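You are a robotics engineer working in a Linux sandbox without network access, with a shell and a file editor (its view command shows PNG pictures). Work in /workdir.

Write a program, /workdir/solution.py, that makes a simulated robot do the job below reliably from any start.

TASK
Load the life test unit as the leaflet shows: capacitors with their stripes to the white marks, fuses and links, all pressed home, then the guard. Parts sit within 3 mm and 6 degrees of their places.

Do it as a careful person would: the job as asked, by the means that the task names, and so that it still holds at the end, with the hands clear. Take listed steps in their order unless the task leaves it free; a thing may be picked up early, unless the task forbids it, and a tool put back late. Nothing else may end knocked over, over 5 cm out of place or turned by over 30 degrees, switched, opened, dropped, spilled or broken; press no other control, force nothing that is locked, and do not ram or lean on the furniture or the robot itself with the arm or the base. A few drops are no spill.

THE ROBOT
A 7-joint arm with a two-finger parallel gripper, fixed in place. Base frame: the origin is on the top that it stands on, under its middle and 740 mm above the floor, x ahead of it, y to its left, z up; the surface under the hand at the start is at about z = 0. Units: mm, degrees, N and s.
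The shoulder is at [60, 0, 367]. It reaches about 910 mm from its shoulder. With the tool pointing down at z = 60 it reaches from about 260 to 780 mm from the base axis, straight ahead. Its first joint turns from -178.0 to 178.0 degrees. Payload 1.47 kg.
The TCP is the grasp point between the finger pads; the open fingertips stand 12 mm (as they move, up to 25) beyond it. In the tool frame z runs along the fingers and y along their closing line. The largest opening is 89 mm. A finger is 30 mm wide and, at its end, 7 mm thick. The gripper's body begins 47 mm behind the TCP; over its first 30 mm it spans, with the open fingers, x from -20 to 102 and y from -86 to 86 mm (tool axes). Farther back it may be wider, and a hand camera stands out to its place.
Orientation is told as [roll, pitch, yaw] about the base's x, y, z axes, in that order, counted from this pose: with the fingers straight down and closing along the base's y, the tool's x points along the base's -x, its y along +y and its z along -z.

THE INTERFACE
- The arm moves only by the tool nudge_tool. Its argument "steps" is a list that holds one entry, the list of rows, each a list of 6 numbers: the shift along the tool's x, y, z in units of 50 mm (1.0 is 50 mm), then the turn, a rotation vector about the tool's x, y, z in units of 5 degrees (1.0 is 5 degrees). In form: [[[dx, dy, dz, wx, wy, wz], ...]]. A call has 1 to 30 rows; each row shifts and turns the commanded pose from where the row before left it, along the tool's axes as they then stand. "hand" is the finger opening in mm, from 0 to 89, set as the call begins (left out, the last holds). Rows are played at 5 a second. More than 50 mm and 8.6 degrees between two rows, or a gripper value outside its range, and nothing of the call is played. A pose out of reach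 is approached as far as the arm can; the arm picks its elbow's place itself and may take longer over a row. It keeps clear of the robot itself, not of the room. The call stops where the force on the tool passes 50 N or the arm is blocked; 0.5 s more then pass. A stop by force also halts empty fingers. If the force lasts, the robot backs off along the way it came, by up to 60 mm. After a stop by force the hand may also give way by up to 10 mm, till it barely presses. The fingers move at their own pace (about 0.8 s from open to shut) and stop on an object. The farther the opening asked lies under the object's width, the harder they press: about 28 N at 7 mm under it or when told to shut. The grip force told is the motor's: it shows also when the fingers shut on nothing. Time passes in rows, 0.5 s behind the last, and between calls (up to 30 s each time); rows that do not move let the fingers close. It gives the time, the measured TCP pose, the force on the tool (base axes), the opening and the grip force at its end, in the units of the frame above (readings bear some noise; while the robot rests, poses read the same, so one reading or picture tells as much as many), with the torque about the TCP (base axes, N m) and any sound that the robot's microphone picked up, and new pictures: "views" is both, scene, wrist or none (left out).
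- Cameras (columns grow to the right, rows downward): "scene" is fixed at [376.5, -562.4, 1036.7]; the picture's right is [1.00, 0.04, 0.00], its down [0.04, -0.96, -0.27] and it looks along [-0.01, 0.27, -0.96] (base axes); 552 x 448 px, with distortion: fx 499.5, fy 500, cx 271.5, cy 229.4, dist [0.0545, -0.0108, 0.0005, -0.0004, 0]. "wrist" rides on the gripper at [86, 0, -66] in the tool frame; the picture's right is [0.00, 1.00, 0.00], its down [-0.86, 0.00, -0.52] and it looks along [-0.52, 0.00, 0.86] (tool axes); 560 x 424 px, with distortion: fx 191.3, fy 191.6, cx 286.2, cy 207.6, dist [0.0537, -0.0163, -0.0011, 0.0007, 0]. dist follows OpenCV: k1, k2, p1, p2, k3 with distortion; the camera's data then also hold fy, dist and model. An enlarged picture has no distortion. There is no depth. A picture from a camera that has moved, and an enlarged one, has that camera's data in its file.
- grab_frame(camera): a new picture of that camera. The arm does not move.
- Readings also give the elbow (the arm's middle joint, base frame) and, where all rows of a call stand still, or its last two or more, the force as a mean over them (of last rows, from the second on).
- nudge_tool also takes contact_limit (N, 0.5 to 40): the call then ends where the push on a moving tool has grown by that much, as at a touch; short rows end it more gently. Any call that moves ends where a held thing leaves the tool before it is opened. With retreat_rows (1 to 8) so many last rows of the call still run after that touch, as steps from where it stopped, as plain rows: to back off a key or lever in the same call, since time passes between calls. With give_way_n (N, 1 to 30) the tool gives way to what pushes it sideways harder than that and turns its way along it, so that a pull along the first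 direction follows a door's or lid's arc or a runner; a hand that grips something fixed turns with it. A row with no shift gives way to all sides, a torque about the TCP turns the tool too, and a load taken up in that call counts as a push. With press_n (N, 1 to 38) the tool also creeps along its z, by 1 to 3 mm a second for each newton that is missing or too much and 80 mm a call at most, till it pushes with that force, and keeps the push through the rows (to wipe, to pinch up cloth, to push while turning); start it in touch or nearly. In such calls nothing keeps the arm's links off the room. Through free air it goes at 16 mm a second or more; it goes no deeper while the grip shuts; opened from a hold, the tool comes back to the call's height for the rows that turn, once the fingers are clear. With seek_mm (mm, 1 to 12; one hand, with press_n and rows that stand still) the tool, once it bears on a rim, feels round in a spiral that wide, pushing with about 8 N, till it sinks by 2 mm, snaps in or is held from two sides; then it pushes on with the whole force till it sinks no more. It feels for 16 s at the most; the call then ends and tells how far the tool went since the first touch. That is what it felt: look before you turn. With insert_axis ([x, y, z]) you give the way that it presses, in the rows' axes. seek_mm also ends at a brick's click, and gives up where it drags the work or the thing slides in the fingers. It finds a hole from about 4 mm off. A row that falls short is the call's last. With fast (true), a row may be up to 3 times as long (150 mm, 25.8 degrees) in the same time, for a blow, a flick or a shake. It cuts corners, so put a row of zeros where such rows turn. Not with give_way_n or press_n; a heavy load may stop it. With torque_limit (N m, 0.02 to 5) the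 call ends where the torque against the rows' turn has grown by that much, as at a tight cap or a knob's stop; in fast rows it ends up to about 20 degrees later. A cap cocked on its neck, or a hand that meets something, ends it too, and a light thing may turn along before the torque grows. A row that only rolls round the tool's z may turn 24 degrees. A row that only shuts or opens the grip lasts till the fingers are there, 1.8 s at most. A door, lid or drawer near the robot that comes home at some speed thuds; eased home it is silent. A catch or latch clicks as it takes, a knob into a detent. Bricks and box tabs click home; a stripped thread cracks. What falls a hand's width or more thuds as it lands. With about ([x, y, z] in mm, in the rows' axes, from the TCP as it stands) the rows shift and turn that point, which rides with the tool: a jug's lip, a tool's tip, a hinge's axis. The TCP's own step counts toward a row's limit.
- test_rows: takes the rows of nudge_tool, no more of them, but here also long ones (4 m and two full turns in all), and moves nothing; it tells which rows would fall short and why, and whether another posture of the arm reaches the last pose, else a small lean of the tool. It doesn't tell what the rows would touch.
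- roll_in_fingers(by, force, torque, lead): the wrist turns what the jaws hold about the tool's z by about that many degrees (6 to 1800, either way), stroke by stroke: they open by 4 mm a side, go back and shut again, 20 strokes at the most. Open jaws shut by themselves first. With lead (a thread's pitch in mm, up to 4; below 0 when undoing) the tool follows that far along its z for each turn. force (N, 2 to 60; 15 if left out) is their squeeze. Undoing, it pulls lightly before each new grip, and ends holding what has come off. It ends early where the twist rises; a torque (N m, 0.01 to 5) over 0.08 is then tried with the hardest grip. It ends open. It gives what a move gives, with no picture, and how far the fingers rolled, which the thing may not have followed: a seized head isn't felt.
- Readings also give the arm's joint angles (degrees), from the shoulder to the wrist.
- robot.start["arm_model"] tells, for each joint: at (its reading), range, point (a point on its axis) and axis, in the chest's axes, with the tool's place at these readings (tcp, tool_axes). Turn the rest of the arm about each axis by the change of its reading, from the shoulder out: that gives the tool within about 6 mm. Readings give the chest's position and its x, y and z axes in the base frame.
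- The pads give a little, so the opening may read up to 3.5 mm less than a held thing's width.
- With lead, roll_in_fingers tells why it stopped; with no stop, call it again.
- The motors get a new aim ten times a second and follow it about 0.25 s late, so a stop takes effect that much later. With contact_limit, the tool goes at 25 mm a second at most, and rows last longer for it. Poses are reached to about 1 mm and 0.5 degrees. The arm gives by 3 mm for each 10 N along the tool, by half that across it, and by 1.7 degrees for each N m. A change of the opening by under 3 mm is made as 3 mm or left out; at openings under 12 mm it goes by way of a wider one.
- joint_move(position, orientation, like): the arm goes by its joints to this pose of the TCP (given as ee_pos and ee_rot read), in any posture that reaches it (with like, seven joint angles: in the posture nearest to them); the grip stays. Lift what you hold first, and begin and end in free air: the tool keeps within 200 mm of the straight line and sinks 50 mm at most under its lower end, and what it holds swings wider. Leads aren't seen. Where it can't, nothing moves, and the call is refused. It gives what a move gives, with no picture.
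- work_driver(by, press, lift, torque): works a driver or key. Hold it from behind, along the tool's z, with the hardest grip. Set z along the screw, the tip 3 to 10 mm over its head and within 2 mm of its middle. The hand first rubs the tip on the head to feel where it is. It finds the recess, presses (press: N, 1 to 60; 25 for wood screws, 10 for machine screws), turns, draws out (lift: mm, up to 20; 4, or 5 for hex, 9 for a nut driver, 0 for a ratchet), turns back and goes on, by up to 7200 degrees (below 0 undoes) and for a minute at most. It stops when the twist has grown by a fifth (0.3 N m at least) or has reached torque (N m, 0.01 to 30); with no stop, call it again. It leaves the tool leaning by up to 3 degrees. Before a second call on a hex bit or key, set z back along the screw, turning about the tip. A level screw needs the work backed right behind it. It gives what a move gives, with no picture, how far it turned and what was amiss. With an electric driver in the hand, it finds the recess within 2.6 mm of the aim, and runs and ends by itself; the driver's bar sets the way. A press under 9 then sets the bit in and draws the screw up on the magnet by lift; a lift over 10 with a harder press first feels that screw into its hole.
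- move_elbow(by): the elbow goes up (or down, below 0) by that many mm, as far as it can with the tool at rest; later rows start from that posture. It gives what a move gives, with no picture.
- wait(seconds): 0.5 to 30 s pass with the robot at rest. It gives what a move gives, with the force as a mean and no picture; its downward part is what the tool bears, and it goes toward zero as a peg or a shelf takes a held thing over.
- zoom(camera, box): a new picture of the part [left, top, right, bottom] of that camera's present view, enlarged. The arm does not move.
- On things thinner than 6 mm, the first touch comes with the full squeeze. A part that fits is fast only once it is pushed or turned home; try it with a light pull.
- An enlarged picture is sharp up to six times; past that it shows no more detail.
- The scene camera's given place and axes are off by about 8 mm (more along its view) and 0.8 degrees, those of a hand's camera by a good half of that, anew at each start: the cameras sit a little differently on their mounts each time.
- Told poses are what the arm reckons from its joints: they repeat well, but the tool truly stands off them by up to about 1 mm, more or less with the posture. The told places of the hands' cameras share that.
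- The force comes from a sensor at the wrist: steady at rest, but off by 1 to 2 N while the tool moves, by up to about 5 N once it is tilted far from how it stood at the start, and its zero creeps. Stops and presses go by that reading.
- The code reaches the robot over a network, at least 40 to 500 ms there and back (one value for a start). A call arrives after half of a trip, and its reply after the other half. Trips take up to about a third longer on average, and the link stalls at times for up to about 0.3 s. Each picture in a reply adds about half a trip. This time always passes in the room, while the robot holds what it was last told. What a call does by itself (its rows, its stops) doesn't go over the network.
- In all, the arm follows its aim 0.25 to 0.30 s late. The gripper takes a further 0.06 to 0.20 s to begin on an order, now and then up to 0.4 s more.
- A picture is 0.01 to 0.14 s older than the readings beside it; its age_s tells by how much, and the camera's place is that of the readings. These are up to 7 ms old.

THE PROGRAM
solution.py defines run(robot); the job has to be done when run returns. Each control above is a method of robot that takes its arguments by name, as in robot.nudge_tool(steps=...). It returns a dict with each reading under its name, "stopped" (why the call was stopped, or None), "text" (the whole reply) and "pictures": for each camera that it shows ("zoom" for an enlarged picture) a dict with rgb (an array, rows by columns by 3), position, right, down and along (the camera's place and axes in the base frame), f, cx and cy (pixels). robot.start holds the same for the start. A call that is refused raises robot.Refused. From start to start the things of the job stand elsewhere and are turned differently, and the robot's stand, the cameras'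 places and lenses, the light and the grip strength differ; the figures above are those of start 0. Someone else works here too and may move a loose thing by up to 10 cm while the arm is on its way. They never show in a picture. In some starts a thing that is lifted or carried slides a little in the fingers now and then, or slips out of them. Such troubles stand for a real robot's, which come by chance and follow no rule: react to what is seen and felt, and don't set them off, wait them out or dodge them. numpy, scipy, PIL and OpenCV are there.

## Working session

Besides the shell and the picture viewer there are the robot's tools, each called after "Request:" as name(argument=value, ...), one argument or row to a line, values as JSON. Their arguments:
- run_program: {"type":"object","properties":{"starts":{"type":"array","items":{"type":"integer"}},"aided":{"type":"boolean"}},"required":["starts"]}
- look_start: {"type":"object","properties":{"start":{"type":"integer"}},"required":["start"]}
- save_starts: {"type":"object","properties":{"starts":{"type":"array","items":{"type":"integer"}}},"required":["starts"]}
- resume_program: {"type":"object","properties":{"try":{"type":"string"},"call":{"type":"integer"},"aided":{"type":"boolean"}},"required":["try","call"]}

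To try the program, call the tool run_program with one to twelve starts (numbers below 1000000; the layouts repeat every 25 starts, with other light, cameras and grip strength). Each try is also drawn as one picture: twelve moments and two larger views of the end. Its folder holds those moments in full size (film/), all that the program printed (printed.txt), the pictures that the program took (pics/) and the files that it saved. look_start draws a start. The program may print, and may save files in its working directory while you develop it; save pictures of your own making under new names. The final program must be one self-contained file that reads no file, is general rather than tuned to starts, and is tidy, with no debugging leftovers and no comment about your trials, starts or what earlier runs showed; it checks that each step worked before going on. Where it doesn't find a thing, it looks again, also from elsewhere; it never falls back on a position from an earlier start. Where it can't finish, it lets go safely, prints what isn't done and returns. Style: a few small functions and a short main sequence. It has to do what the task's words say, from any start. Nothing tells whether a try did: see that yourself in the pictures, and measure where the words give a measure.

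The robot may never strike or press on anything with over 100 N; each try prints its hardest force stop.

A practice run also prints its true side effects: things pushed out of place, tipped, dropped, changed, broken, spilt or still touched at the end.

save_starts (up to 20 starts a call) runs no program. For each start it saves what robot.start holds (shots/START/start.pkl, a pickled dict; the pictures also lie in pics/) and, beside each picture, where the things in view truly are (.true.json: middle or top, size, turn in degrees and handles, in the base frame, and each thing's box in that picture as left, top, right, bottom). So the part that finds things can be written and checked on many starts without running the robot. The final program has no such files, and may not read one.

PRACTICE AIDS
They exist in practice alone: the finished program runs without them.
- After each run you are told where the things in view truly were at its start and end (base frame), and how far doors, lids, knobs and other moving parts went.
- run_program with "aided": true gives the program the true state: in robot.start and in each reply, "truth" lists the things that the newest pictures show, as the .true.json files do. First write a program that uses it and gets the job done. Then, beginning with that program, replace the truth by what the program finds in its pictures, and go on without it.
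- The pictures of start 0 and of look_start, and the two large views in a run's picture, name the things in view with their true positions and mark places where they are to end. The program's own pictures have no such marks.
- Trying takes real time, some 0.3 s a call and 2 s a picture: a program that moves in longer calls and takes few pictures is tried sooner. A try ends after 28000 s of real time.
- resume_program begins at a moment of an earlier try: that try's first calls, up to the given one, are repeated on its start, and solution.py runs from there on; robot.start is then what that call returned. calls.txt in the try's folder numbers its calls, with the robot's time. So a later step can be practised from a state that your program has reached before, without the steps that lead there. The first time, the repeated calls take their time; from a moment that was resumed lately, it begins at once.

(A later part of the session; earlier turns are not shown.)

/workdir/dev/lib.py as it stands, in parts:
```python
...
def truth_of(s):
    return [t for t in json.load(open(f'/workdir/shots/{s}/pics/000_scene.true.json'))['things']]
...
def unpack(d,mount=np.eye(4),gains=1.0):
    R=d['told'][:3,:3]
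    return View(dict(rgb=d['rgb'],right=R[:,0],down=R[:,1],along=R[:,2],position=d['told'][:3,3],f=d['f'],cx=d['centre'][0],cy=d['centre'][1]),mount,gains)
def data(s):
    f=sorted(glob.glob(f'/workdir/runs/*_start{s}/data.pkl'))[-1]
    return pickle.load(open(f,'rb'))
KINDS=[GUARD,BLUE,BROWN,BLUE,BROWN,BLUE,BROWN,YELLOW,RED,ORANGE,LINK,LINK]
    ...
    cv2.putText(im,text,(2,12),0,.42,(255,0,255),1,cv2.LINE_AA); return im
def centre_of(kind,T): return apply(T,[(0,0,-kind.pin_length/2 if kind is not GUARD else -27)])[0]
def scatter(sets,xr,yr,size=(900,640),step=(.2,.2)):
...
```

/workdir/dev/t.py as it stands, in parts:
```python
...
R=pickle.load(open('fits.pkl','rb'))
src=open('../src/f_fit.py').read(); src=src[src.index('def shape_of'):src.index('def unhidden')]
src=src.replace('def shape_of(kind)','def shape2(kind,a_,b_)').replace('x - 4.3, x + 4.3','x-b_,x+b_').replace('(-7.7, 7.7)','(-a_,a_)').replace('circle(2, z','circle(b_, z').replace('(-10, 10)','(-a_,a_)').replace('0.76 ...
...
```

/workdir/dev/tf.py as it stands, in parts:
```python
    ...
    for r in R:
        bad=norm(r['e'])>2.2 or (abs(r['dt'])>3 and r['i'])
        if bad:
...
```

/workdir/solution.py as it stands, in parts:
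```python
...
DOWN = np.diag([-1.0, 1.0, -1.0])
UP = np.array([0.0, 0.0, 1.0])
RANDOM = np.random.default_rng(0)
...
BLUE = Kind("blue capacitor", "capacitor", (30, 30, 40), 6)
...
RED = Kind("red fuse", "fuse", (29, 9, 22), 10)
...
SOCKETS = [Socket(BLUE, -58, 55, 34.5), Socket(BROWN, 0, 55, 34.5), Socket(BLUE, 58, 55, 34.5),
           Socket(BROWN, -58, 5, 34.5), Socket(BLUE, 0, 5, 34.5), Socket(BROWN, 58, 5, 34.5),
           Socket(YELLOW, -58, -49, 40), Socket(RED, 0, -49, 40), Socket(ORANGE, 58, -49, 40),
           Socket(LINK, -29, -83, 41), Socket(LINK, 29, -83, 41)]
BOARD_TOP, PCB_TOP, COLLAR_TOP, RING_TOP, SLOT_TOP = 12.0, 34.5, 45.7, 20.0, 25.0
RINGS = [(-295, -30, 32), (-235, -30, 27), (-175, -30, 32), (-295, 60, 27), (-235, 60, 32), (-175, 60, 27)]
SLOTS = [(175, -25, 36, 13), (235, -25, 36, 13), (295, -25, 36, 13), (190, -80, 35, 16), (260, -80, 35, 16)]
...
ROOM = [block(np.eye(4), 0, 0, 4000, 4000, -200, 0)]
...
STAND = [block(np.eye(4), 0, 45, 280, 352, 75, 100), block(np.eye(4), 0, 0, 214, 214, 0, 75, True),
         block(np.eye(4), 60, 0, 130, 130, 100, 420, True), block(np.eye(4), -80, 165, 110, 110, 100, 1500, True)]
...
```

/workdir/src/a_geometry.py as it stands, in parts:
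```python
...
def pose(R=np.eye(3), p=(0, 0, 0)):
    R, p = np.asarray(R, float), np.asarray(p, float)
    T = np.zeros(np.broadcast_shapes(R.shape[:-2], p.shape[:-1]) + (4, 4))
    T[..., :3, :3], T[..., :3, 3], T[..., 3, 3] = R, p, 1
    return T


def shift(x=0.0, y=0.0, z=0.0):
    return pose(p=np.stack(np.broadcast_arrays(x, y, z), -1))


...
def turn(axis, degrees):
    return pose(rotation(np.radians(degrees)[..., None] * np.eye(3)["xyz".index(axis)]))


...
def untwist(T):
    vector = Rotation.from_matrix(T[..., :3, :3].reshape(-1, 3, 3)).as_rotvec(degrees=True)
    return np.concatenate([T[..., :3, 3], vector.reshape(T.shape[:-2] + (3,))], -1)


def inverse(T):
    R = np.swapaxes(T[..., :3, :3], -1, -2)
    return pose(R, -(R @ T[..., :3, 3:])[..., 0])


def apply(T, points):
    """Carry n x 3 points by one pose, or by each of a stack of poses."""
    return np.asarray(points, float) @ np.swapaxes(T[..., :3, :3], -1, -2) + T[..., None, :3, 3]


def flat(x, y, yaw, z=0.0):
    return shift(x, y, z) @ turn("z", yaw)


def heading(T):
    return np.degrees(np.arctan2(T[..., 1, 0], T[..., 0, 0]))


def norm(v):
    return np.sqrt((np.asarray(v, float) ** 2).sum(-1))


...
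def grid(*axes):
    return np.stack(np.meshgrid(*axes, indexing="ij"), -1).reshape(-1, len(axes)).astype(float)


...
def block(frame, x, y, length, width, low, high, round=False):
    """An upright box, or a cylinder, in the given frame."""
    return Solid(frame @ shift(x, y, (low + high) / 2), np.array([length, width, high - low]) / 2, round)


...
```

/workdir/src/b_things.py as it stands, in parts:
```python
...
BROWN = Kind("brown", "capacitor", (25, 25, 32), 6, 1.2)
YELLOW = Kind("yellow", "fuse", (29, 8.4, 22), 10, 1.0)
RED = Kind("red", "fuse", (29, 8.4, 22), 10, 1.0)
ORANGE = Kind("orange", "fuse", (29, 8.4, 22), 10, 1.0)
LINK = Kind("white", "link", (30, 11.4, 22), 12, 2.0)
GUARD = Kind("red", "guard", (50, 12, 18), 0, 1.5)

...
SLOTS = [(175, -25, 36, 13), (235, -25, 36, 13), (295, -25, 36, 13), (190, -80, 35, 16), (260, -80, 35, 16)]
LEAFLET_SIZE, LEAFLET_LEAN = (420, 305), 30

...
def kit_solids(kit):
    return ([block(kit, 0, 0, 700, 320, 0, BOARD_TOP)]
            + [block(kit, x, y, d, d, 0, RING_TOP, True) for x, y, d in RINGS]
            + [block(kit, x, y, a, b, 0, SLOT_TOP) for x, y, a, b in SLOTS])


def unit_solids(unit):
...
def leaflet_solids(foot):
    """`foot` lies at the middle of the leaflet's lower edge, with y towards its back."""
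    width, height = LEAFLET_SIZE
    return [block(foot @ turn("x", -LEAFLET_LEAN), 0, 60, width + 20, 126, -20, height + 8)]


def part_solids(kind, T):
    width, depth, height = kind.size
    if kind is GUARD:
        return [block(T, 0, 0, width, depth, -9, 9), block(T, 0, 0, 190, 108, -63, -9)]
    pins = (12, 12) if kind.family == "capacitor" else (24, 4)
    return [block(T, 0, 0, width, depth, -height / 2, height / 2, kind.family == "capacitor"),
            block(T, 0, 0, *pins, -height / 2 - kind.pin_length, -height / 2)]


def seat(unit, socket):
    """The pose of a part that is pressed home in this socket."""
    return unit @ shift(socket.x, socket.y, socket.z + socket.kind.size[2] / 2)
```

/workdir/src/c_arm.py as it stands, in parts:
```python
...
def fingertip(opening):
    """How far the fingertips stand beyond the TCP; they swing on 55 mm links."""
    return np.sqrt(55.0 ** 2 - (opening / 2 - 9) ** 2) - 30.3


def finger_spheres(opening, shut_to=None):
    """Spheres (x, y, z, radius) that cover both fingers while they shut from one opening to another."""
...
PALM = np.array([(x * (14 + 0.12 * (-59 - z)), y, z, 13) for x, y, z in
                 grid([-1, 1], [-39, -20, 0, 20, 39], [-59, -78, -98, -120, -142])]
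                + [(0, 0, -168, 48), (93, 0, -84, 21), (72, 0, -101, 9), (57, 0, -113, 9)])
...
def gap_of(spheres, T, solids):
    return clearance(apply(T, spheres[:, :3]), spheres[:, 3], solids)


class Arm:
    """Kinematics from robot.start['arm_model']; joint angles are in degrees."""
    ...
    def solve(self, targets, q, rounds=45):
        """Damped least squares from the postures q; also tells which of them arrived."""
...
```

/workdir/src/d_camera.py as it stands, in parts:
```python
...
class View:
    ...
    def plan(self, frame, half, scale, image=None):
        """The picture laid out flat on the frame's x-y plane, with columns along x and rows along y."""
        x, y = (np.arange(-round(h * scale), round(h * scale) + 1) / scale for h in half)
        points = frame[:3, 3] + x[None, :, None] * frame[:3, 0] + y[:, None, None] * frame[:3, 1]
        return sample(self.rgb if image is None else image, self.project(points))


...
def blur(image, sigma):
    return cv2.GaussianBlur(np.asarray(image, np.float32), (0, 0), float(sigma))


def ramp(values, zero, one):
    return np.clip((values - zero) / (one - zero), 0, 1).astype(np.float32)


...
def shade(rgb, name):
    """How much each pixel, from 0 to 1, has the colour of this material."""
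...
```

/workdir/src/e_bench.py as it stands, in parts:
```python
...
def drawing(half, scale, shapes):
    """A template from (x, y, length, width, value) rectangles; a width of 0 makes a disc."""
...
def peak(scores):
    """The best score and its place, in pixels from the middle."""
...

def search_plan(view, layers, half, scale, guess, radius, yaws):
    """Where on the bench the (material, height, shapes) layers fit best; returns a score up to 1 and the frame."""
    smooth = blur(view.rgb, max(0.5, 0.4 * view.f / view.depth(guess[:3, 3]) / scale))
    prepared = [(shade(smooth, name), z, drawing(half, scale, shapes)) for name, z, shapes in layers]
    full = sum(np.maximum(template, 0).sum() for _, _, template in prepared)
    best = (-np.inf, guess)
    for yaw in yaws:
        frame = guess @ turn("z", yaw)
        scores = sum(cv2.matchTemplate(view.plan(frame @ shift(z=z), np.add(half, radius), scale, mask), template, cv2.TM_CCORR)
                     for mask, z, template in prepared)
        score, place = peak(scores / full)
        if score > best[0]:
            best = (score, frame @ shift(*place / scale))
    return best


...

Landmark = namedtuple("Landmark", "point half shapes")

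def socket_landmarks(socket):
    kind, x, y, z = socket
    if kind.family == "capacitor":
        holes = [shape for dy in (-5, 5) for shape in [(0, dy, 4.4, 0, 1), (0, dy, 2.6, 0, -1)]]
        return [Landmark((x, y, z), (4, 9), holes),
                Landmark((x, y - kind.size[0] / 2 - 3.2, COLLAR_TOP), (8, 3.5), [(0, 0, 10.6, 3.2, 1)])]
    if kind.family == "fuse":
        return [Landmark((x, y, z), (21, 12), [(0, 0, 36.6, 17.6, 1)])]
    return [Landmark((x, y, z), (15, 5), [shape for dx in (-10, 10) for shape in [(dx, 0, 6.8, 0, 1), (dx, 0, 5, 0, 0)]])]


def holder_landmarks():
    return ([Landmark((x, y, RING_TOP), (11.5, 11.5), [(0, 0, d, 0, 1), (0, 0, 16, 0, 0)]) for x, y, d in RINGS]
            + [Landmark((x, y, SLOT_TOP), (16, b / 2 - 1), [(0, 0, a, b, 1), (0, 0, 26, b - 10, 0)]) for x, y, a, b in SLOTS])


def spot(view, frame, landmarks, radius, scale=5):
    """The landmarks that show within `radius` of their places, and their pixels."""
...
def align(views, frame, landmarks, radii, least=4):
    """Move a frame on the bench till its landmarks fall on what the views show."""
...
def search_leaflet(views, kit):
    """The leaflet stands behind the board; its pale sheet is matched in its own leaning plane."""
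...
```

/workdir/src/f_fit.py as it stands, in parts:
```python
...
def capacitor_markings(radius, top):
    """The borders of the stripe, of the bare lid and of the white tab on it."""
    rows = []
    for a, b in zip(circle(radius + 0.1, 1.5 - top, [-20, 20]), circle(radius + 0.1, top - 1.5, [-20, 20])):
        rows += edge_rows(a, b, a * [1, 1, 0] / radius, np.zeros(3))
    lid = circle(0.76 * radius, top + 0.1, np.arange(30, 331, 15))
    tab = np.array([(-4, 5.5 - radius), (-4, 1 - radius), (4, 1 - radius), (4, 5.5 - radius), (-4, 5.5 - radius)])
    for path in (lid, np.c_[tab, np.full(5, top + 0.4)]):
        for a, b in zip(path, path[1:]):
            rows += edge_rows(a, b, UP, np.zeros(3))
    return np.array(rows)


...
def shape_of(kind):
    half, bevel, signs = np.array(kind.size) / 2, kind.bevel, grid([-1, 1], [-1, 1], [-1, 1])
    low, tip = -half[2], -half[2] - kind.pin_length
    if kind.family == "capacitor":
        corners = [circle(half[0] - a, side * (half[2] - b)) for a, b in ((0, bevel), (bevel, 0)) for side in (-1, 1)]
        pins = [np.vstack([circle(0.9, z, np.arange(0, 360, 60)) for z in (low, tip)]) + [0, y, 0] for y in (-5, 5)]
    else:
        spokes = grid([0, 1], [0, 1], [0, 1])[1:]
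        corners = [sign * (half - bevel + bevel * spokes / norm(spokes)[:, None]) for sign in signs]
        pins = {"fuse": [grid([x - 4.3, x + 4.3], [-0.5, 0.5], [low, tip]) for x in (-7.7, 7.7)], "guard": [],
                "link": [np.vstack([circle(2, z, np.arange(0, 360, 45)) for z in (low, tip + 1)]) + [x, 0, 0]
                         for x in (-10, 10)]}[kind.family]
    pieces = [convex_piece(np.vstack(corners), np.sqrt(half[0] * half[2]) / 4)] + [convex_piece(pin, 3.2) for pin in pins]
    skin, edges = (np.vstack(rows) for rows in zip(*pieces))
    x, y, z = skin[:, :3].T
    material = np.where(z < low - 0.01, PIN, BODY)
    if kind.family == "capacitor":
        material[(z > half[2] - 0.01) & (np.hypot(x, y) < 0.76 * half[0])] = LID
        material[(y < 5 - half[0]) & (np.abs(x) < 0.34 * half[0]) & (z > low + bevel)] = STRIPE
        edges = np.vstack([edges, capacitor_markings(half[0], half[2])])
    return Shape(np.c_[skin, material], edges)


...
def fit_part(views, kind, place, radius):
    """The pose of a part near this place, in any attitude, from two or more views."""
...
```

```bash
cd /workdir; python - <<'E'
s=open('src/b_things.py').read()
s=s.replace('(29, 8.4, 22), 10, 1.0','(28.8, 8.8, 20.8), 11.2, 1.0').replace('(30, 11.4, 22)','(30, 11.2, 22)').replace('6, 1.2)','6, 1.3)').replace('(50, 12, 18), 0, 1.5','(50, 13, 23), 0, 1.3')
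s=s.replace("return [block(T, 0, 0, width, depth, -9, 9), block(T, 0, 0, 190, 108, -63, -9)]","return [block(T, 0, 0, width, depth, -12, 12), block(T, 0, 0, 190, 108, -GUARD_DROP, -11)]")
s=s.replace("LEAFLET_SIZE, LEAFLET_LEAN","GUARD_DROP = 60.5\nLEAFLET_SIZE, LEAFLET_LEAN",1)
open('src/b_things.py','w').write(s)
s=open('src/f_fit.py').read()
s=s.replace('x - 4.3, x + 4.3','x - 4.1, x + 4.1').replace('(-7.7, 7.7)','(-8, 8)').replace('(-10, 10)','(-9.5, 9.5)').replace('0.76','0.74').replace('[-20, 20]','[-21, 21]')
open('src/f_fit.py','w').write(s)
s=open('src/e_bench.py').read()
s=s.replace('for dx in (-10, 10)','for dx in (-9.5, 9.5)')
open('src/e_bench.py','w').write(s)
E
cd dev; sed -i 's/else -27)/else -24.5)/' lib.py; sed -i "s/bad=norm(r\['e'\])>2.2 or (abs(r\['dt'\])>3 and r\['i'\])/bad=norm(r['e']-[0,0,-1.4])>2.4 or abs(r['dt'])>3 or r['sup'].min()<.6/" tf.py;  export OMP_NUM_THREADS=1 OPENBLAS_NUM_THREADS=1; time python tf.py
```

```text
0 0 [-0.3  0.6 49. ] 179.6 [0.87 0.85] 2256
1 0 [ 0.4 -0.3 47.6] 179.2 [0.98 0.85] 2383
2 0 [ 0.   0.9 48. ] 178.7 [0.98 0.9 ] 2596
3 0 [-0.9 -0.5 48.4] 179.2 [0.89 0.93] 2341
4 0 [-0.7  1.1 48.1] 179.3 [0.92 0.86] 2456
5 0 [-0.2 -0.4 48.4] 179.4 [0.97 0.93] 2512
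6 0 [ 0.1  0.1 47.6] 179.7 [0.9  0.84] 2316
6 6 [-0.1  0.2 -2.7] -0.2 [0.58 0.91] 1415
7 0 [-0.5  1.2 48. ] 178.4 [0.98 0.59] 2147
8 7 [-0.4  0.6 -1.6] 0.6 [1.   0.49] 1839
9 0 [-0.4  1.  48.9] 179.1 [0.89 0.86] 2400
10 0 [-0.1 -0.9 48.1] 179.5 [0.92 0.52] 2432
10 10 [-0.8 -0.2  2. ] -1.2 [0.63 0.89] 1453
11 0 [-0.6 -0.9 47.2] 179.0 [0.99 0.87] 2312
12 0 [-1.1  0.4 47.9] 179.4 [0.87 0.91] 2182
12 3 [-6.5 -0.4 -1.6] -1.2 [0.61 0.73] 1065
12 9 [ -1.7  -1.  -18.1] -75.6 [0.34 0.2 ] -335
13 0 [-0.1  1.1 48.3] 179.1 [0.99 1.  ] 2291
14 0 [-0.3  0.1 48.7] 179.5 [0.99 0.93] 2337
14 4 [-6.  -3.6 -1.2] 2.6 [0.62 0.87] 1646
14 7 [-0.6  0.1 -1.7] -0.3 [1.  0.6] 900
15 0 [ 0.   0.5 48.9] 178.3 [0.91 0.86] 2280
16 0 [-0.3 -1.1 48.1] 178.7 [0.96 0.82] 2308
17 0 [ 0.1 -0.4 47.7] 179.1 [1.   0.95] 2580
18 0 [-0.3 -1.2 49.1] 179.4 [0.89 0.87] 2366
19 0 [-0.1  2.2 46.2] 178.5 [0.99 0.62] 2310
19 3 [ 1.7  0.  -3.2] -0.7 [0.95 0.73] 2018
19 9 [-0.8  1.4 -2.5] 0.5 [0.51 0.86] 1973
19 10 [-0.1  1.1 -2. ] -3.8 [0.86 0.72] 1613
19 11 [ 0.5  1.1 -3. ] 0.3 [0.98 0.55] 1679
20 0 [-1.  -0.2 47.4] 179.0 [0.99 0.92] 2312
20 8 [-1.  -0.1 -1.5] 0.6 [1.   0.51] 1331
21 0 [-0.2  0.3 48.1] 179.0 [0.97 1.  ] 2558
21 10 [ 0.4  1.3 -1.3] 4.0 [1. 1.] 1732
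22 0 [ 0.2 -0.3 48.2] 178.8 [0.93 0.88] 2246
23 0 [-0.7 -0.5 49.8] 179.4 [0.92 0.91] 2179
24 0 [-0.4  0.2 47.9] 178.9 [1. 1.] 2573
299 time 0.8152230543436414 median e [-0.05 -0.01 -1.34] [0.35 0.37 1.45]
real	2m13.054s
user	4m5.814s
sys	0m3.925s
```

View /workdir/dev/a.png

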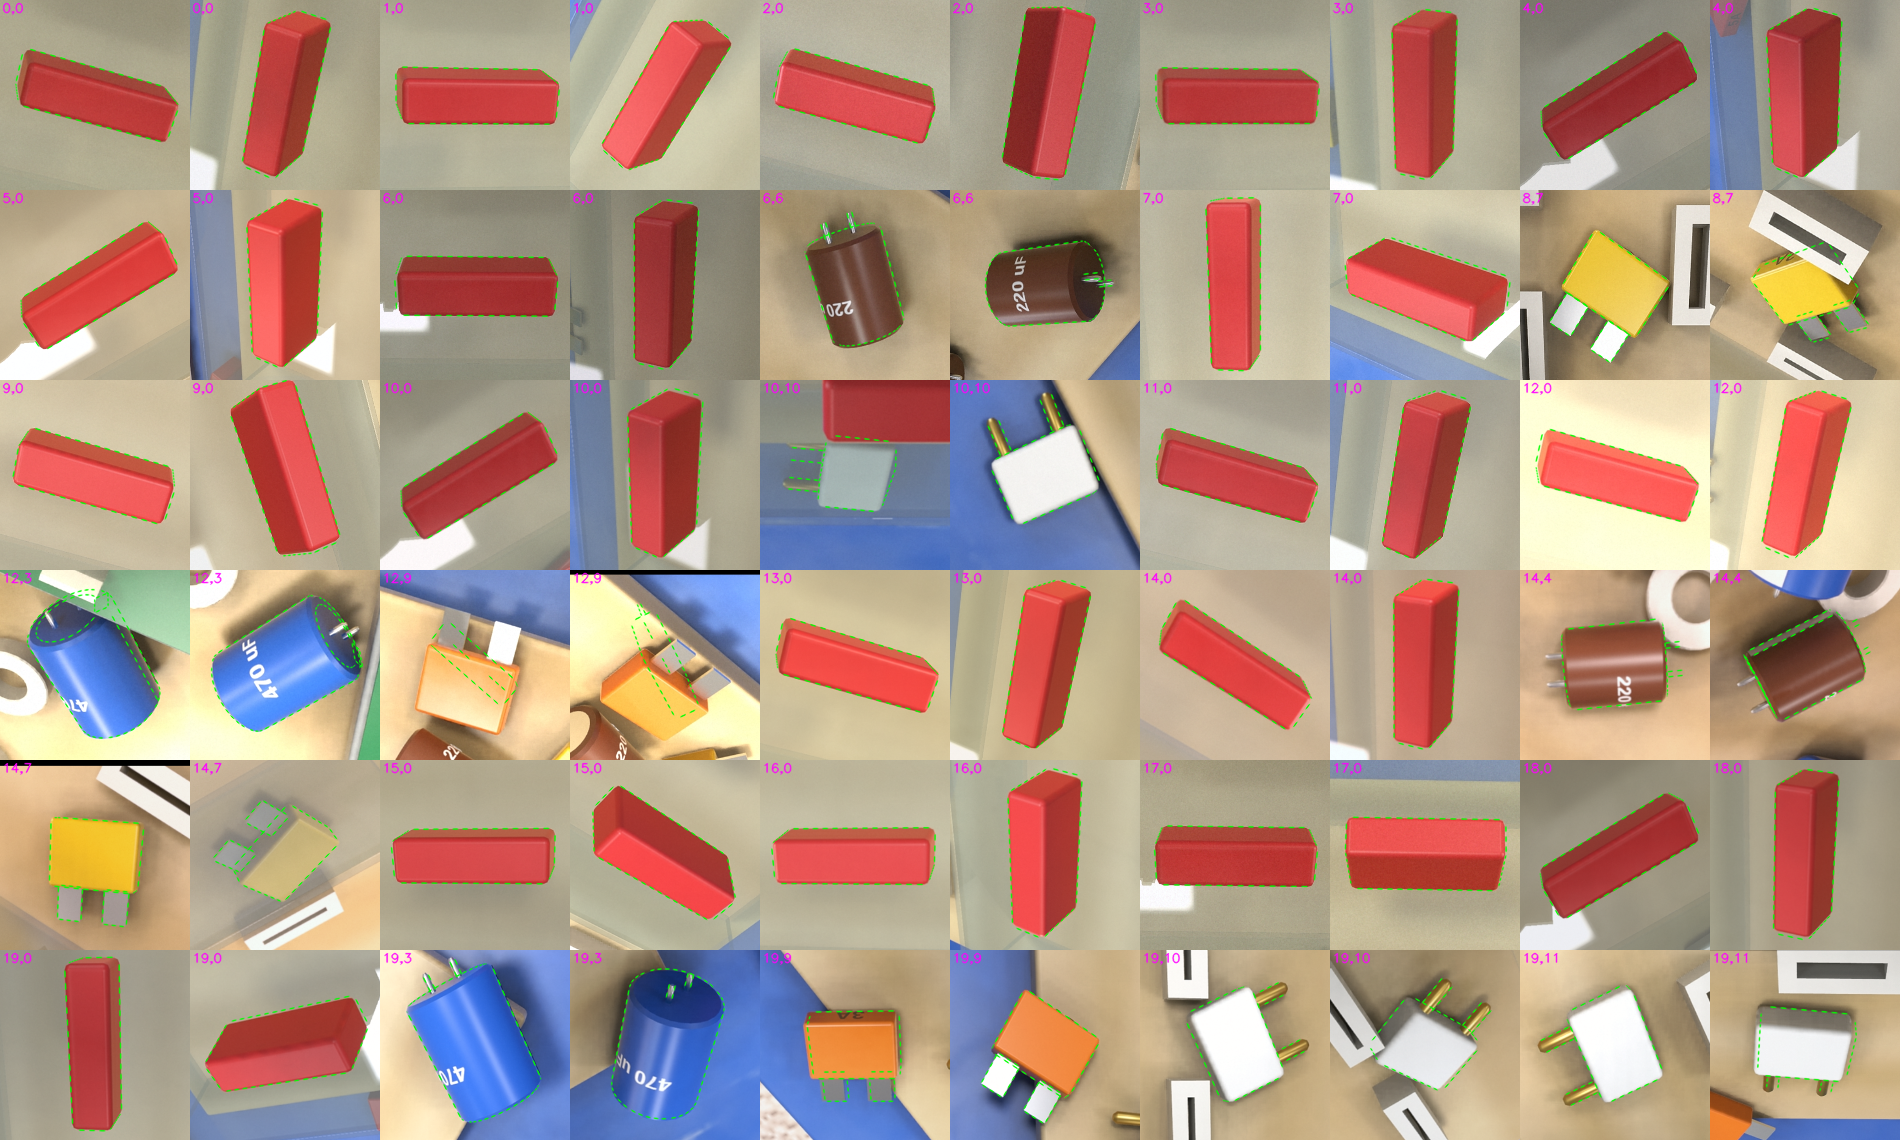

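```bash
cd /workdir
python - <<'E'
import sys; sys.path.insert(0,'dev')
from lib import *
d=data(0)
for t in d['end']:
    if 'unit' in t['name'] or 'board' in t['name'] or 'banana' in t['name'] or 'lead' in t['name']: print(t)
print(d['start']['arm_model']['range'])
print(d['start']['text'][:1500])
E
```

```text
{'name': 'life test unit', 'centre': [393.0, -300.0, 30.0], 'size': [230.0, 200.0, 35.0], 'yaw': -45.0, 'tilt': 0, 'foot_top_z': [12.0, 47.0]}
{'name': 'life test kit board', 'centre': [414.0, -279.0, 13.0], 'size': [700.0, 320.0, 25.0], 'yaw': -45.0, 'tilt': 0, 'foot_top_z': [0.0, 25.0]}
{'name': 'black banana plug', 'centre': [762.0, -476.0, 6.0], 'size': [12.0, 12.0, 46.0], 'yaw': -45.0, 'tilt': 90, 'foot_top_z': [0.0, 12.0]}
{'name': 'black banana plug', 'centre': [790.0, -504.0, 6.0], 'size': [12.0, 12.0, 46.0], 'yaw': -45.0, 'tilt': 90, 'foot_top_z': [0.0, 12.0]}
[[-175.0, 175.0], [-116.0, 118.0], [-175.0, 175.0], [-3.0, 181.0], [-175.0, 175.0], [-95.0, 178.0], [-175.0, 175.0]]
time: 0.0
ee_pos: [461.0, -44.3, 278.8]
ee_rot: [0.0, 0.0, 0.1]
ft_force: [0.0, 0.0, 0.0]
wrist_torque: [0.0, 0.0, 0.0]
width: 88.7
grasp_force: 0.1
joint angles: [-93.8, -51.0, 73.5, 131.2, 50.3, 75.6, 134.2]
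elbow: [124.9, 215.0, 563.1]
chest position: [0.1, 0.0, 367.2]
chest axes: [[1.0, 0.0004, 0.0], [-0.0004, 1.0, 0.0], [0.0, 0.0, 1.0]]
```

```bash
cd /workdir; cat > src/g_plan.py <<'E'
# ---------------------------------------------------------------- choosing grips

Grips = namedtuple("Grips", "pose width cost")
Move = namedtuple("Move", "grip width opening way_in goal way_out postures cost")
HOVER = 45.0


@cache
def grips_of(kind):
    """Tool poses in the part's frame, with the width held and a cost that grows as the pads' hold shrinks."""
    width, depth, height = kind.size
    if kind.family == "capacitor":
        sides = [(turn("z", a), width, (2.5, height / 2 - 1), 0) for a in range(0, 360, 15)]
    else:
        sides = ([(turn("z", a), depth, (width / 2 - 1, height / 2 - 1), 0) for a in (0, 180)]
                 + [(turn("z", a), width, (depth / 2 - 1, height / 2 - 1), 0) for a in (90, 270)]
                 + [(shift(z=-kind.pin_length / 2) @ turn("x", a), height + kind.pin_length, (10, 1.5), 5) for a in (90, 270)])
    step = 15 if kind.family == "capacitor" else 7.5
    lean, aside, reach = grid(np.arange(0, 360, step), np.arange(-20, 21, 4), np.arange(-10, 15, step / 4)).T
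    poses, widths, costs = [], [], []
    for side, held, patch, extra in sides:
        tools = turn("y", lean) @ pose(DOWN) @ shift(aside, 0, reach - fingertip(held))
        face = grid(np.linspace(-0.85, 0.85, 7) * patch[0], [0], np.linspace(-0.92, 0.92, 13) * patch[1])
        x, _, z = np.moveaxis(apply(inverse(tools), face), -1, 0)
        on = (np.abs(x) < 15) & (z < fingertip(held) - 0.5) & (z > -5)
        count = np.maximum(on.sum(1), 1)
        spread = np.sqrt(12 * sum((v * v * on).sum(1) / count - ((v * on).sum(1) / count) ** 2 for v in (x, z)) + 1e-6)
        good = (spread > 8) & (on.mean(1) > 0.17)
        poses.append(side @ tools[good])
        widths.append(np.full(good.sum(), held))
        costs.append((extra + 2 * (1 - on.mean(1)) ** 2 + 3 * ramp(spread, 17, 8) + np.abs(aside) / 25)[good])
    return Grips(*map(np.concatenate, (poses, widths, costs)))


def lean_of(tools):
    return np.degrees(np.arccos(np.clip(-tools[..., 2, 2], -1, 1)))


def strain(tools):
    """A rough cost of tool poses for the arm, from the lean and from where the wrist must be."""
    wrist = apply(tools, [(0, 0, -260)])[..., 0, :] - [60, 0, 367]
    return ((lean_of(tools) / 55) ** 2 + 4 * ramp(norm(wrist), 560, 760)
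            + 4 * ramp(norm(wrist[..., :2]), 300, 120) + 100 * (norm(wrist) > 800))


def hand_gaps(tools, widths, slack, solids, sweep=True):
    """The gap round the hand at each pose; its body has to keep 5 mm more than the fingers."""
    gaps = np.zeros(len(tools))
    for width in np.unique(widths):
        fingers = finger_spheres(width + slack, width if sweep else None)
        gaps[widths == width] = gap_of(np.vstack([fingers, PALM + [0, 0, 0, 5]]), tools[widths == width], solids)
    return gaps


def ways_back(tools, widths, slack, solids):
    """For each pose the better way to back off, upwards between the fingers or along the tool, and its gap."""
    along, across = -tools[:, :3, 2], tools[:, :3, 1]
    upwards = UP - across * across[:, 2:]
    ways = np.stack([upwards / norm(upwards)[:, None], along])
    gaps = np.array([np.min([hand_gaps(pose(p=way * far) @ tools, widths, slack, solids, False) - 0.05 * far
                             for far in (7, 16, 28, HOVER)], 0) for way in ways])
    best = (gaps[1] > gaps[0] + 2) & (gaps[0] < 3)
    return ways[best.astype(int), np.arange(len(tools))], gaps[best.astype(int), np.arange(len(tools))]


def plan_move(arm, joints, kind, start, goals, goal_costs, floor, solids, most_lean=70, slacks=(10, 5)):
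    """The best way found to take a part from its pose to one of the goals with one grip, or None."""
    grips = grips_of(kind)
    if kind.family == "capacitor":
        level = np.degrees(np.arctan2(start[2, 1], start[2, 0])) if abs(start[2, 2]) < 0.98 else 0
        grips = grips._replace(pose=turn("z", level) @ grips.pose)
    picks = start @ grips.pose
    tips = grid([-16, 16], [-12, 12], [23.5])
    usable = np.flatnonzero((lean_of(picks) < 70) & (np.abs(picks[:, 2, 1]) < 0.6) & (apply(picks, tips)[..., 2].min(1) > -4))
    usable = usable[np.min(lean_of(goals[:, None, :3, :3] @ grips.pose[usable, :3, :3]), 0) < most_lean]
    usable = usable[hand_gaps(picks[usable], grips.width[usable], 5, floor) > 0.9]
    for slack in slacks:
        gaps = hand_gaps(picks[usable], grips.width[usable], slack, solids)
        free = usable[gaps > 0.5]
        costs = grips.cost[free] + strain(picks[free]) + 2 * ramp(gaps[gaps > 0.5], 4, 0) + 2 * np.abs(picks[free, 2, 1])
        keep = np.argsort(costs + RANDOM.random(len(costs)))[:60000 // len(goals)]
        free, costs = free[keep], costs[keep]
        puts = goals[None] @ grips.pose[free, None]
        totals = costs[:, None] + goal_costs + strain(puts) + 100 * (lean_of(puts) > most_lean)
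        order = np.argsort((totals + RANDOM.random(totals.shape)).ravel())[:(totals < 100).sum()]
        for batch in np.array_split(order, len(order) // 400 + 1)[:12]:
            i, j = np.unravel_index(batch, totals.shape)
            gaps = hand_gaps(puts[i, j], grips.width[free[i]], 6, floor + solids)
            total = totals[i, j] + 2 * ramp(gaps, 4, 0)
            best = np.flatnonzero(gaps > 1)[:40]
            i, j, total = free[i[best]], j[best], total[best]
            if not len(best):
                continue
            ends = [picks[i], goals[j] @ grips.pose[i]]
            (way_in, gap_in), (way_out, gap_out) = (ways_back(tools, grips.width[i], room, floor + solids)
                                                    for tools, room in zip(ends, (slack, 6)))
            postures = []
            for tools, way in zip(ends, (way_in, way_out)):
                q, cost = arm.postures(tools, floor + solids, joints)
                q, arrived = arm.solve(pose(p=way * HOVER) @ tools, q, 12)
                total = total + cost / 2 + np.where(arrived, 0, np.inf)
                postures.append(q)
            total[np.minimum(gap_in, gap_out) < 0] = np.inf
            k = total.argmin()
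            if np.isfinite(total[k]):
                width = grips.width[i[k]]
                return Move(grips.pose[i[k]], width, width + slack, way_in[k], goals[j[k]], way_out[k],
                            [q[k] for q in postures], total[k] + (slack < 10))
    return None


E
cat > dev/tp.py <<'E'
from lib import *
import sys
cv2.setNumThreads(1)
R=pickle.load(open('fits.pkl','rb'))
def world(s):
    d=data(s); k=[t for t in truth_of(s) if 'kit board' in t['name']][0]
    kit=flat(*k['centre'][:2],k['yaw']); 
    if abs((heading(kit)-heading(d['kit'])+180)%360-180)>90: kit=kit@turn('z',180)
    P={r['i']:shift(z=1)@r['T'] for r in R if r['s']==s}
    if 0 in P: P[0]=flat(*P[0][:2,3],heading(P[0]),72.5)
    return d,kit,P
def one(s):
    d,kit,P=world(s); arm=Arm(d['start']); q=np.array([0,0,0,80,0,80,0.]); unit=d['unit']; out=[]
    floor=ROOM+kit_solids(kit)[:1]
    for i in range(1,12):
        k=KINDS[i]; t0=time.time()
        solids=kit_solids(kit)[1:]+unit_solids(unit)+leaflet_solids(d['leaf'])+STAND+sum([part_solids(KINDS[j],T) for j,T in P.items() if j!=i and (j==0 or j>6 or i<=6)],[])
        if k.family=='capacitor':
            goals=np.array([kit@flat(x,y,a,RING_TOP+k.size[2]/2+1) for x,y,_ in RINGS for a in range(0,360,30)])
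        else:
            solids+=sum([part_solids(so.kind,seat(unit,so)) for so in SOCKETS[:i-1]],[])
            goals=seat(unit,SOCKETS[i-1])@shift(z=k.pin_length-6)@turn('z',[0,180])
        m=plan_move(arm,q,k,P[i],goals,np.zeros(len(goals)),floor,solids,60)
        if m is None: out.append(f'{i}:NONE({time.time()-t0:.0f}s)')
        else:
            a,b=P[i]@m.grip,m.goal@m.grip
            out.append(f"{i}:{m.cost:.0f}|{lean_of(a):.0f}{'u' if a[2,0]>0 else 'd'}>{lean_of(b):.0f}"+('!' if m.opening-m.width<10 else '')+(f'({time.time()-t0:.0f}s)' if time.time()-t0>3 else ''))
    print(s,' '.join(out),flush=True)
if __name__=='__main__':
    for k in (BLUE,RED): print(len(grips_of(k).cost))
    from multiprocessing import Pool
    Pool(2).map(one,[int(a) for a in sys.argv[1:]] or range(25),1)
E
cd dev; export OMP_NUM_THREADS=1 OPENBLAS_NUM_THREADS=1; time python tp.py 0 1 2 3
```

```text
29616
25628
2 1:3|60u>30 2:3|32d>60 3:6|30d>60 4:7|29d>60 5:3|45u>45 6:3|45u>45 7:NONE(0s) 8:NONE(0s) 9:NONE(0s) 10:6|37d>53 11:5|36u>53
0 1:3|30d>60 2:4|44u>45 3:1|11u>15(5s) 4:3|46u>45 5:4|60u>30 6:3|45u>45 7:1|16u>15(6s) 8:8|60u>52! 9:6|45u>45! 10:5|37u>52 11:NONE(0s)multiprocessing.pool.RemoteTraceback: 
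"""
Traceback (most recent call last):
  File "/workdir/dev/tp.py", line 13, in one
    d,kit,P=world(s); arm=Arm(d['start']); q=np.array([0,0,0,80,0,80,0.]); unit=d['unit']; out=[]
            ~~~~~^^^
  File "/workdir/dev/tp.py", line 6, in world
    d=data(s); k=[t for t in truth_of(s) if 'kit board' in t['name']][0]
                 ~~~~~~~~~~~~~~~~~~~~~~~~~~~~~~~~~~~~~~~~~~~~~~~~~~~~^^^
IndexError: list index out of range
"""

The above exception was the direct cause of the following exception:

Traceback (most recent call last):
  File "/workdir/dev/tp.py", line 32, in <module>
    Pool(2).map(one,[int(a) for a in sys.argv[1:]] or range(25),1)
    ~~~~~~~~~~~^^^^^^^^^^^^^^^^^^^^^^^^^^^^^^^^^^^^^^^^^^^^^^^^^^^
IndexError: list index out of range

real	0m17.105s
user	0m21.575s
sys	0m1.078s
```

```bash
cd /workdir; python - <<'E'
s=open('src/e_bench.py').read()
a=s.index('def search_plan'); b=s.index('Landmark = ')
s=s[:a]+'''def mosaic(views, images, frame, half, scale):
    """The mean of the views' images, laid out flat on the frame."""
    cover = sum(view.plan(frame, half, scale, np.ones(image.shape, np.float32)) for view, image in zip(views, images))
    return sum(view.plan(frame, half, scale, image) for view, image in zip(views, images)) / np.maximum(cover, 1)


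def search_plan(views, layers, half, scale, guess, radius, yaws):
    """Where on the bench the (material, height, shapes) layers fit best; returns a score up to 1 and the frame."""
    smooth = [blur(view.rgb, max(0.5, 0.4 * view.f / max(view.depth(guess[:3, 3]), 200) / scale)) for view in views]
    prepared = [([shade(rgb, name) for rgb in smooth], z, drawing(half, scale, shapes)) for name, z, shapes in layers]
    full = sum(np.maximum(template, 0).sum() for _, _, template in prepared)
    best = (-np.inf, guess)
    for yaw in yaws:
        frame = guess @ turn("z", yaw)
        scores = sum(cv2.matchTemplate(mosaic(views, masks, frame @ shift(z=z), np.add(half, radius), scale),
                                       template, cv2.TM_CCORR) for masks, z, template in prepared)
        score, place = peak(scores / full)
        if score > best[0]:
            best = (score, frame @ shift(*place / scale))
    return best


def search_unit(view, guess, radius, yaws=np.arange(0, 360, 6)):
    pcb = [(0, 0, 270, 240, -1), (0, 0, 228, 198, 1)] + [(s.x, s.y, 37, 18, -1) for s in SOCKETS[6:]]
    layers = [("pcb", PCB_TOP, pcb)] + [(s.kind.colour, s.z, [(s.x, s.y, 36, 17, 10)]) for s in SOCKETS[6:9]]
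    _, frame = search_plan([view], layers, (135, 120), 0.2, guess, radius, yaws)
    return search_plan([view], layers, (135, 120), 0.7, frame, 12, np.arange(-5, 5.1, 1))


def search_kit(views, guess, radius=220, yaws=np.arange(0, 360, 3)):
    outline = [(0, 0, 760, 380, -1), (0, 0, 700, 320, 1), (0, 0, 330, 320, 0.3), (243, 85, 200, 130, 0)]
    holders = [(x, y, d, 0, 6) for x, y, d in RINGS] + [(*slot, 6) for slot in SLOTS]
    layers = [("wood", BOARD_TOP, outline), ("table", 0, [(0, 0, 760, 380, 1), (0, 0, 700, 320, -1)]),
              ("white", 22, holders)]
    _, frame = search_plan(views, layers, (380, 190), 0.15, guess, radius, yaws)
    return search_plan(views, layers, (380, 190), 0.5, frame, 15, np.arange(-3, 3.1, 0.5))


'''+s[b:]
open('src/e_bench.py','w').write(s)
E
cd dev; cat > t.py <<'E'
from lib import *
from multiprocessing import Pool
cv2.setNumThreads(1)
def one(s):
    d=data(s); vs=[unpack(v,d['mount'],d['gains']) for v in d['survey']]; t0=time.time()
    sc,k1=search_kit(vs,d['kit'],45,np.arange(-6,7,3))
    try: k2=align(vs,k1,holder_landmarks(),(5,2.5))
    except Setback as e: print(s,e); k2=k1
    n=sum(len(spot(v,k2,holder_landmarks(),1.5)[0]) for v in vs)
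    t=[t for t in truth_of(s)+d['end'] if 'kit board' in t['name']]
    _,leaf=search_leaflet(vs,k2)
    print(s,round(sc,2),untwist(inverse(k2)@k1)[[0,1,5]],n,(k2[:2,3]-t[0]['centre'][:2],round(heading(k2),2)) if t else '',round(time.time()-t0,1),flush=True)
    return k2,leaf
pickle.dump(Pool(2).map(one,range(25)),open('kits.pkl','wb'))
E
export OMP_NUM_THREADS=1 OPENBLAS_NUM_THREADS=1; python t.py | sort -n
```

```text
0 0.7 [ 0.7  -0.51 -0.12] 20 (array([-0.15,  0.01]), np.float64(-44.88)) 5.7
1 0.67 [ 0.88 -0.91 -0.11] 20 (array([0.7 , 1.89]), np.float64(0.11)) 4.6
2 0.64 [ 1.02  0.37 -0.05] 18 (array([-1.13, -0.23]), np.float64(-44.95)) 4.7
3 0.66 [ 0.43 -0.63 -0.02] 24 (array([-0.61,  1.18]), np.float64(0.02)) 4.9
4 0.63 [ 0.71 -0.13 -0.17] 18 (array([-0.31,  0.79]), np.float64(0.17)) 5.1
5 0.75 [ 0.67 -0.3   0.03] 21 (array([0.41, 0.11]), np.float64(-0.03)) 4.7
6 0.7 [ 0.77 -0.71 -0.07] 10 (array([1.07, 1.68]), np.float64(0.07)) 4.6
7 0.6 [ 0.16  0.36 -0.07] 19 (array([0.26, 1.76]), np.float64(90.07)) 4.8
8 0.73 [ 0.71 -0.38  0.01] 19 (array([0.88, 0.38]), np.float64(-0.01)) 4.9
9 0.65 [ 0.97  0.3  -0.02] 19 (array([-0.4 , -0.91]), np.float64(-44.98)) 4.7
10 0.71 [ 0.85 -0.14  0.  ] 19 (array([-0.82,  0.45]), np.float64(-0.0)) 4.8
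11 0.63 [ 0.91 -0.66  0.01] 16 (array([ 0.13, -0.46]), np.float64(-45.01)) 4.7
12 0.52 [ 1.32 -0.8  -0.13] 15 (array([-0.27,  0.14]), np.float64(-44.87)) 4.7
13 0.7 [ 0.81 -0.42 -0.21] 23 (array([0.64, 0.7 ]), np.float64(-44.79)) 4.7
14 0.71 [ 0.68 -0.1   0.  ] 24 (array([-0.7 , -0.11]), np.float64(-0.0)) 4.8
15 0.67 [0.87 0.57 0.07] 20 (array([ 0.21, -0.48]), np.float64(-0.07)) 4.7
16 0.63 [1.11 0.74 0.07] 17 (array([-0.08,  0.64]), np.float64(179.93)) 4.7
17 0.72 [ 0.57 -0.22  0.06] 24 (array([-0.01,  1.03]), np.float64(-0.06)) 4.6
18 0.72 [ 0.77 -0.28  0.04] 19 (array([-0.69,  0.82]), np.float64(-0.04)) 4.6
19 0.61 [ 0.22  0.27 -0.21] 12 (array([0.98, 1.3 ]), np.float64(90.21)) 4.8
20 0.7 [ 1.24 -0.57 -0.01] 20 (array([-0.44,  1.17]), np.float64(-44.99)) 4.6
21 0.69 [ 0.49 -0.69 -0.1 ] 22 (array([-0.13,  2.22]), np.float64(0.1)) 4.7
22 0.68 [ 0.2   0.25 -0.02] 28 (array([ 0.25, -0.5 ]), np.float64(-44.98)) 4.5
23 0.7 [ 0.81 -0.14  0.01] 20 (array([-0.27, -0.47]), np.float64(-45.01)) 4.9
24 0.67 [ 1.37  0.48 -0.09] 12 (array([-1.14, -1.63]), np.float64(-44.91)) 4.9
```

```bash
cd /workdir/dev; python - <<'E'
s=open('tp.py').read()
a=s.index("    d=data(s); k=["); b=s.index("    P={r['i']")
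s=s[:a]+"    d=data(s); kit,d['leaf']=pickle.load(open('kits.pkl','rb'))[s]\n"+s[b:]
open('tp.py','w').write(s)
E
export OMP_NUM_THREADS=1 OPENBLAS_NUM_THREADS=1; time python tp.py | sort -n
```

```text
0 1:3|30d>60 2:4|44u>45 3:1|11u>15(6s) 4:3|46u>45 5:4|60u>30 6:3|45u>45 7:1|16u>15(6s) 8:8|60u>52! 9:6|45u>45! 10:5|37u>52 11:NONE(0s)
1 1:4|45d>45 2:8|34d>60 3:4|30d>60 4:NONE(0s) 5:4|60u>30 6:10|34d>60 7:NONE(0s) 8:NONE(0s) 9:NONE(0s) 10:13|38u>53 11:NONE(0s)
2 1:3|60u>30 2:3|32d>60 3:6|30d>60 4:7|29d>60 5:3|45u>45 6:3|45u>45 7:NONE(0s) 8:NONE(0s) 9:NONE(0s) 10:6|37d>53 11:5|36u>53
3 1:4|33d>60 2:7|34d>60 3:3|30d>60 4:NONE(0s) 5:3|45u>45 6:3|45u>45 7:NONE(0s) 8:6|45u>45! 9:6|59u>53! 10:7|36u>53 11:NONE(0s)
4 1:4|45u>45 2:NONE(0s) 3:7|33d>60 4:NONE(3s) 5:3|46u>45 6:3|60u>30 7:NONE(0s) 8:8|27u>45! 9:NONE(0s) 10:4|49u>22 11:NONE(0s)
5 1:3|45d>45 2:8|47u>45 3:6|29u>60 4:3|45u>45 5:4|46u>45 6:NONE(0s) 7:9|38u>52! 8:NONE(0s) 9:NONE(0s) 10:NONE(0s) 11:NONE(0s)
6 1:3|45u>45 2:6|47u>45 3:6|33d>60 4:3|46u>45 5:7|62u>30 6:3|45u>45 7:NONE(0s) 8:NONE(0s) 9:7|39u>52! 10:NONE(0s) 11:NONE(0s)
7 1:NONE(0s) 2:8|31u>60 3:NONE(0s) 4:7|29d>60 5:NONE(5s) 6:4|29d>60 7:7|67u>22! 8:8|45u>45! 9:8|40u>52! 10:8|38d>52 11:7|37u>52
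8 1:6|30d>60 2:2|45u>45 3:1|15d>15(12s) 4:3|45u>45 5:1|15d>15(11s) 6:NONE(3s) 7:NONE(0s) 8:NONE(0s) 9:NONE(0s) 10:NONE(0s) 11:NONE(0s)
9 1:10|47u>45 2:5|31d>60 3:2|45u>45 4:6|30d>60 5:NONE(3s) 6:6|47u>45 7:NONE(0s) 8:NONE(0s) 9:NONE(0s) 10:NONE(0s) 11:NONE(0s)
10 1:3|45u>45 2:3|46u>45 3:3|45u>45 4:2|30d>30(7s) 5:3|44d>45 6:6|33d>60 7:6|45u>45! 8:NONE(0s) 9:NONE(0s) 10:NONE(0s) 11:NONE(0s)
11 1:9|34d>60 2:NONE(3s) 3:3|30d>60 4:3|61u>30 5:8|47u>45 6:3|45u>45 7:9|23u>38! 8:10|36u>53! 9:NONE(0s) 10:5|37u>53 11:NONE(0s)
12 1:7|33d>60 2:3|45u>45 3:6|32d>60 4:6|34d>60 5:3|45u>45 6:3|30d>60 7:9|37u>53! 8:NONE(0s) 9:NONE(0s) 10:6|44u>45 11:NONE(0s)
13 1:3|60u>30 2:7|61u>30 3:2|44u>45 4:3|45u>45 5:NONE(1s) 6:3|45u>45 7:7|63u>45! 8:6|60u>30! 9:NONE(0s) 10:NONE(0s) 11:8|38u>53
14 1:NONE(0s) 2:3|46u>45 3:3|47u>45 4:3|48u>45 5:4|61u>30 6:NONE(0s) 7:NONE(0s) 8:NONE(0s) 9:NONE(0s) 10:NONE(0s) 11:8|60u>30
15 1:NONE(0s) 2:3|45d>45 3:7|31u>60 4:12|34d>60 5:NONE(1s) 6:4|60u>30 7:NONE(0s) 8:7|53u>37! 9:14|37u>53! 10:10|37d>53 11:6|58u>15
16 1:NONE(3s) 2:NONE(3s) 3:4|31d>60 4:6|45u>45 5:7|33d>60 6:NONE(8s) 7:NONE(0s) 8:6|52u>36! 9:8|44d>46! 10:8|60u>31 11:NONE(0s)
17 1:3|30d>60 2:8|45d>45 3:6|46u>45 4:10|47u>45 5:7|60u>30 6:9|48u>45 7:NONE(0s) 8:NONE(0s) 9:NONE(0s) 10:4|38u>53 11:NONE(0s)
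18 1:NONE(0s) 2:6|33d>60 3:2|44u>45 4:7|30d>60 5:3|30d>60 6:NONE(0s) 7:NONE(0s) 8:NONE(0s) 9:7|41u>45! 10:NONE(0s) 11:NONE(0s)
19 1:7|34d>60 2:4|30d>60 3:NONE(5s) 4:3|45u>45 5:5|30d>60 6:NONE(0s) 7:9|38d>52! 8:NONE(0s) 9:NONE(0s) 10:NONE(0s) 11:NONE(0s)
20 1:4|47u>45 2:NONE(0s) 3:3|31d>60 4:3|30d>60 5:4|61u>30 6:NONE(4s) 7:9|45u>45! 8:NONE(0s) 9:9|38u>53! 10:NONE(0s) 11:NONE(1s)
21 1:3|45d>45 2:8|47u>45 3:4|34d>60 4:6|35d>60 5:2|46d>45 6:11|31d>60 7:9|38d>53! 8:7|64u>45! 9:NONE(0s) 10:4|56u>38 11:4|52u>38
22 1:9|30d>60 2:3|45u>45 3:NONE(2s) 4:3|45d>45 5:NONE(0s) 6:3|45d>45 7:NONE(0s) 8:9|58u>52! 9:NONE(0s) 10:7|37u>52 11:NONE(0s)
23 1:2|45u>45 2:2|43u>45 3:3|30d>60 4:6|47d>45 5:8|41d>60 6:4|61u>30 7:2|30d>30(5s) 8:NONE(0s) 9:NONE(0s) 10:10|39u>52! 11:NONE(0s)
24 1:2|31d>60 2:NONE(0s) 3:3|44u>45 4:6|61u>30 5:3|45u>45 6:3|45d>45 7:NONE(0s) 8:NONE(0s) 9:NONE(0s) 10:5|37u>53 11:NONE(0s)
25628
29616
real	2m2.874s
user	3m49.355s
sys	0m5.765s
```

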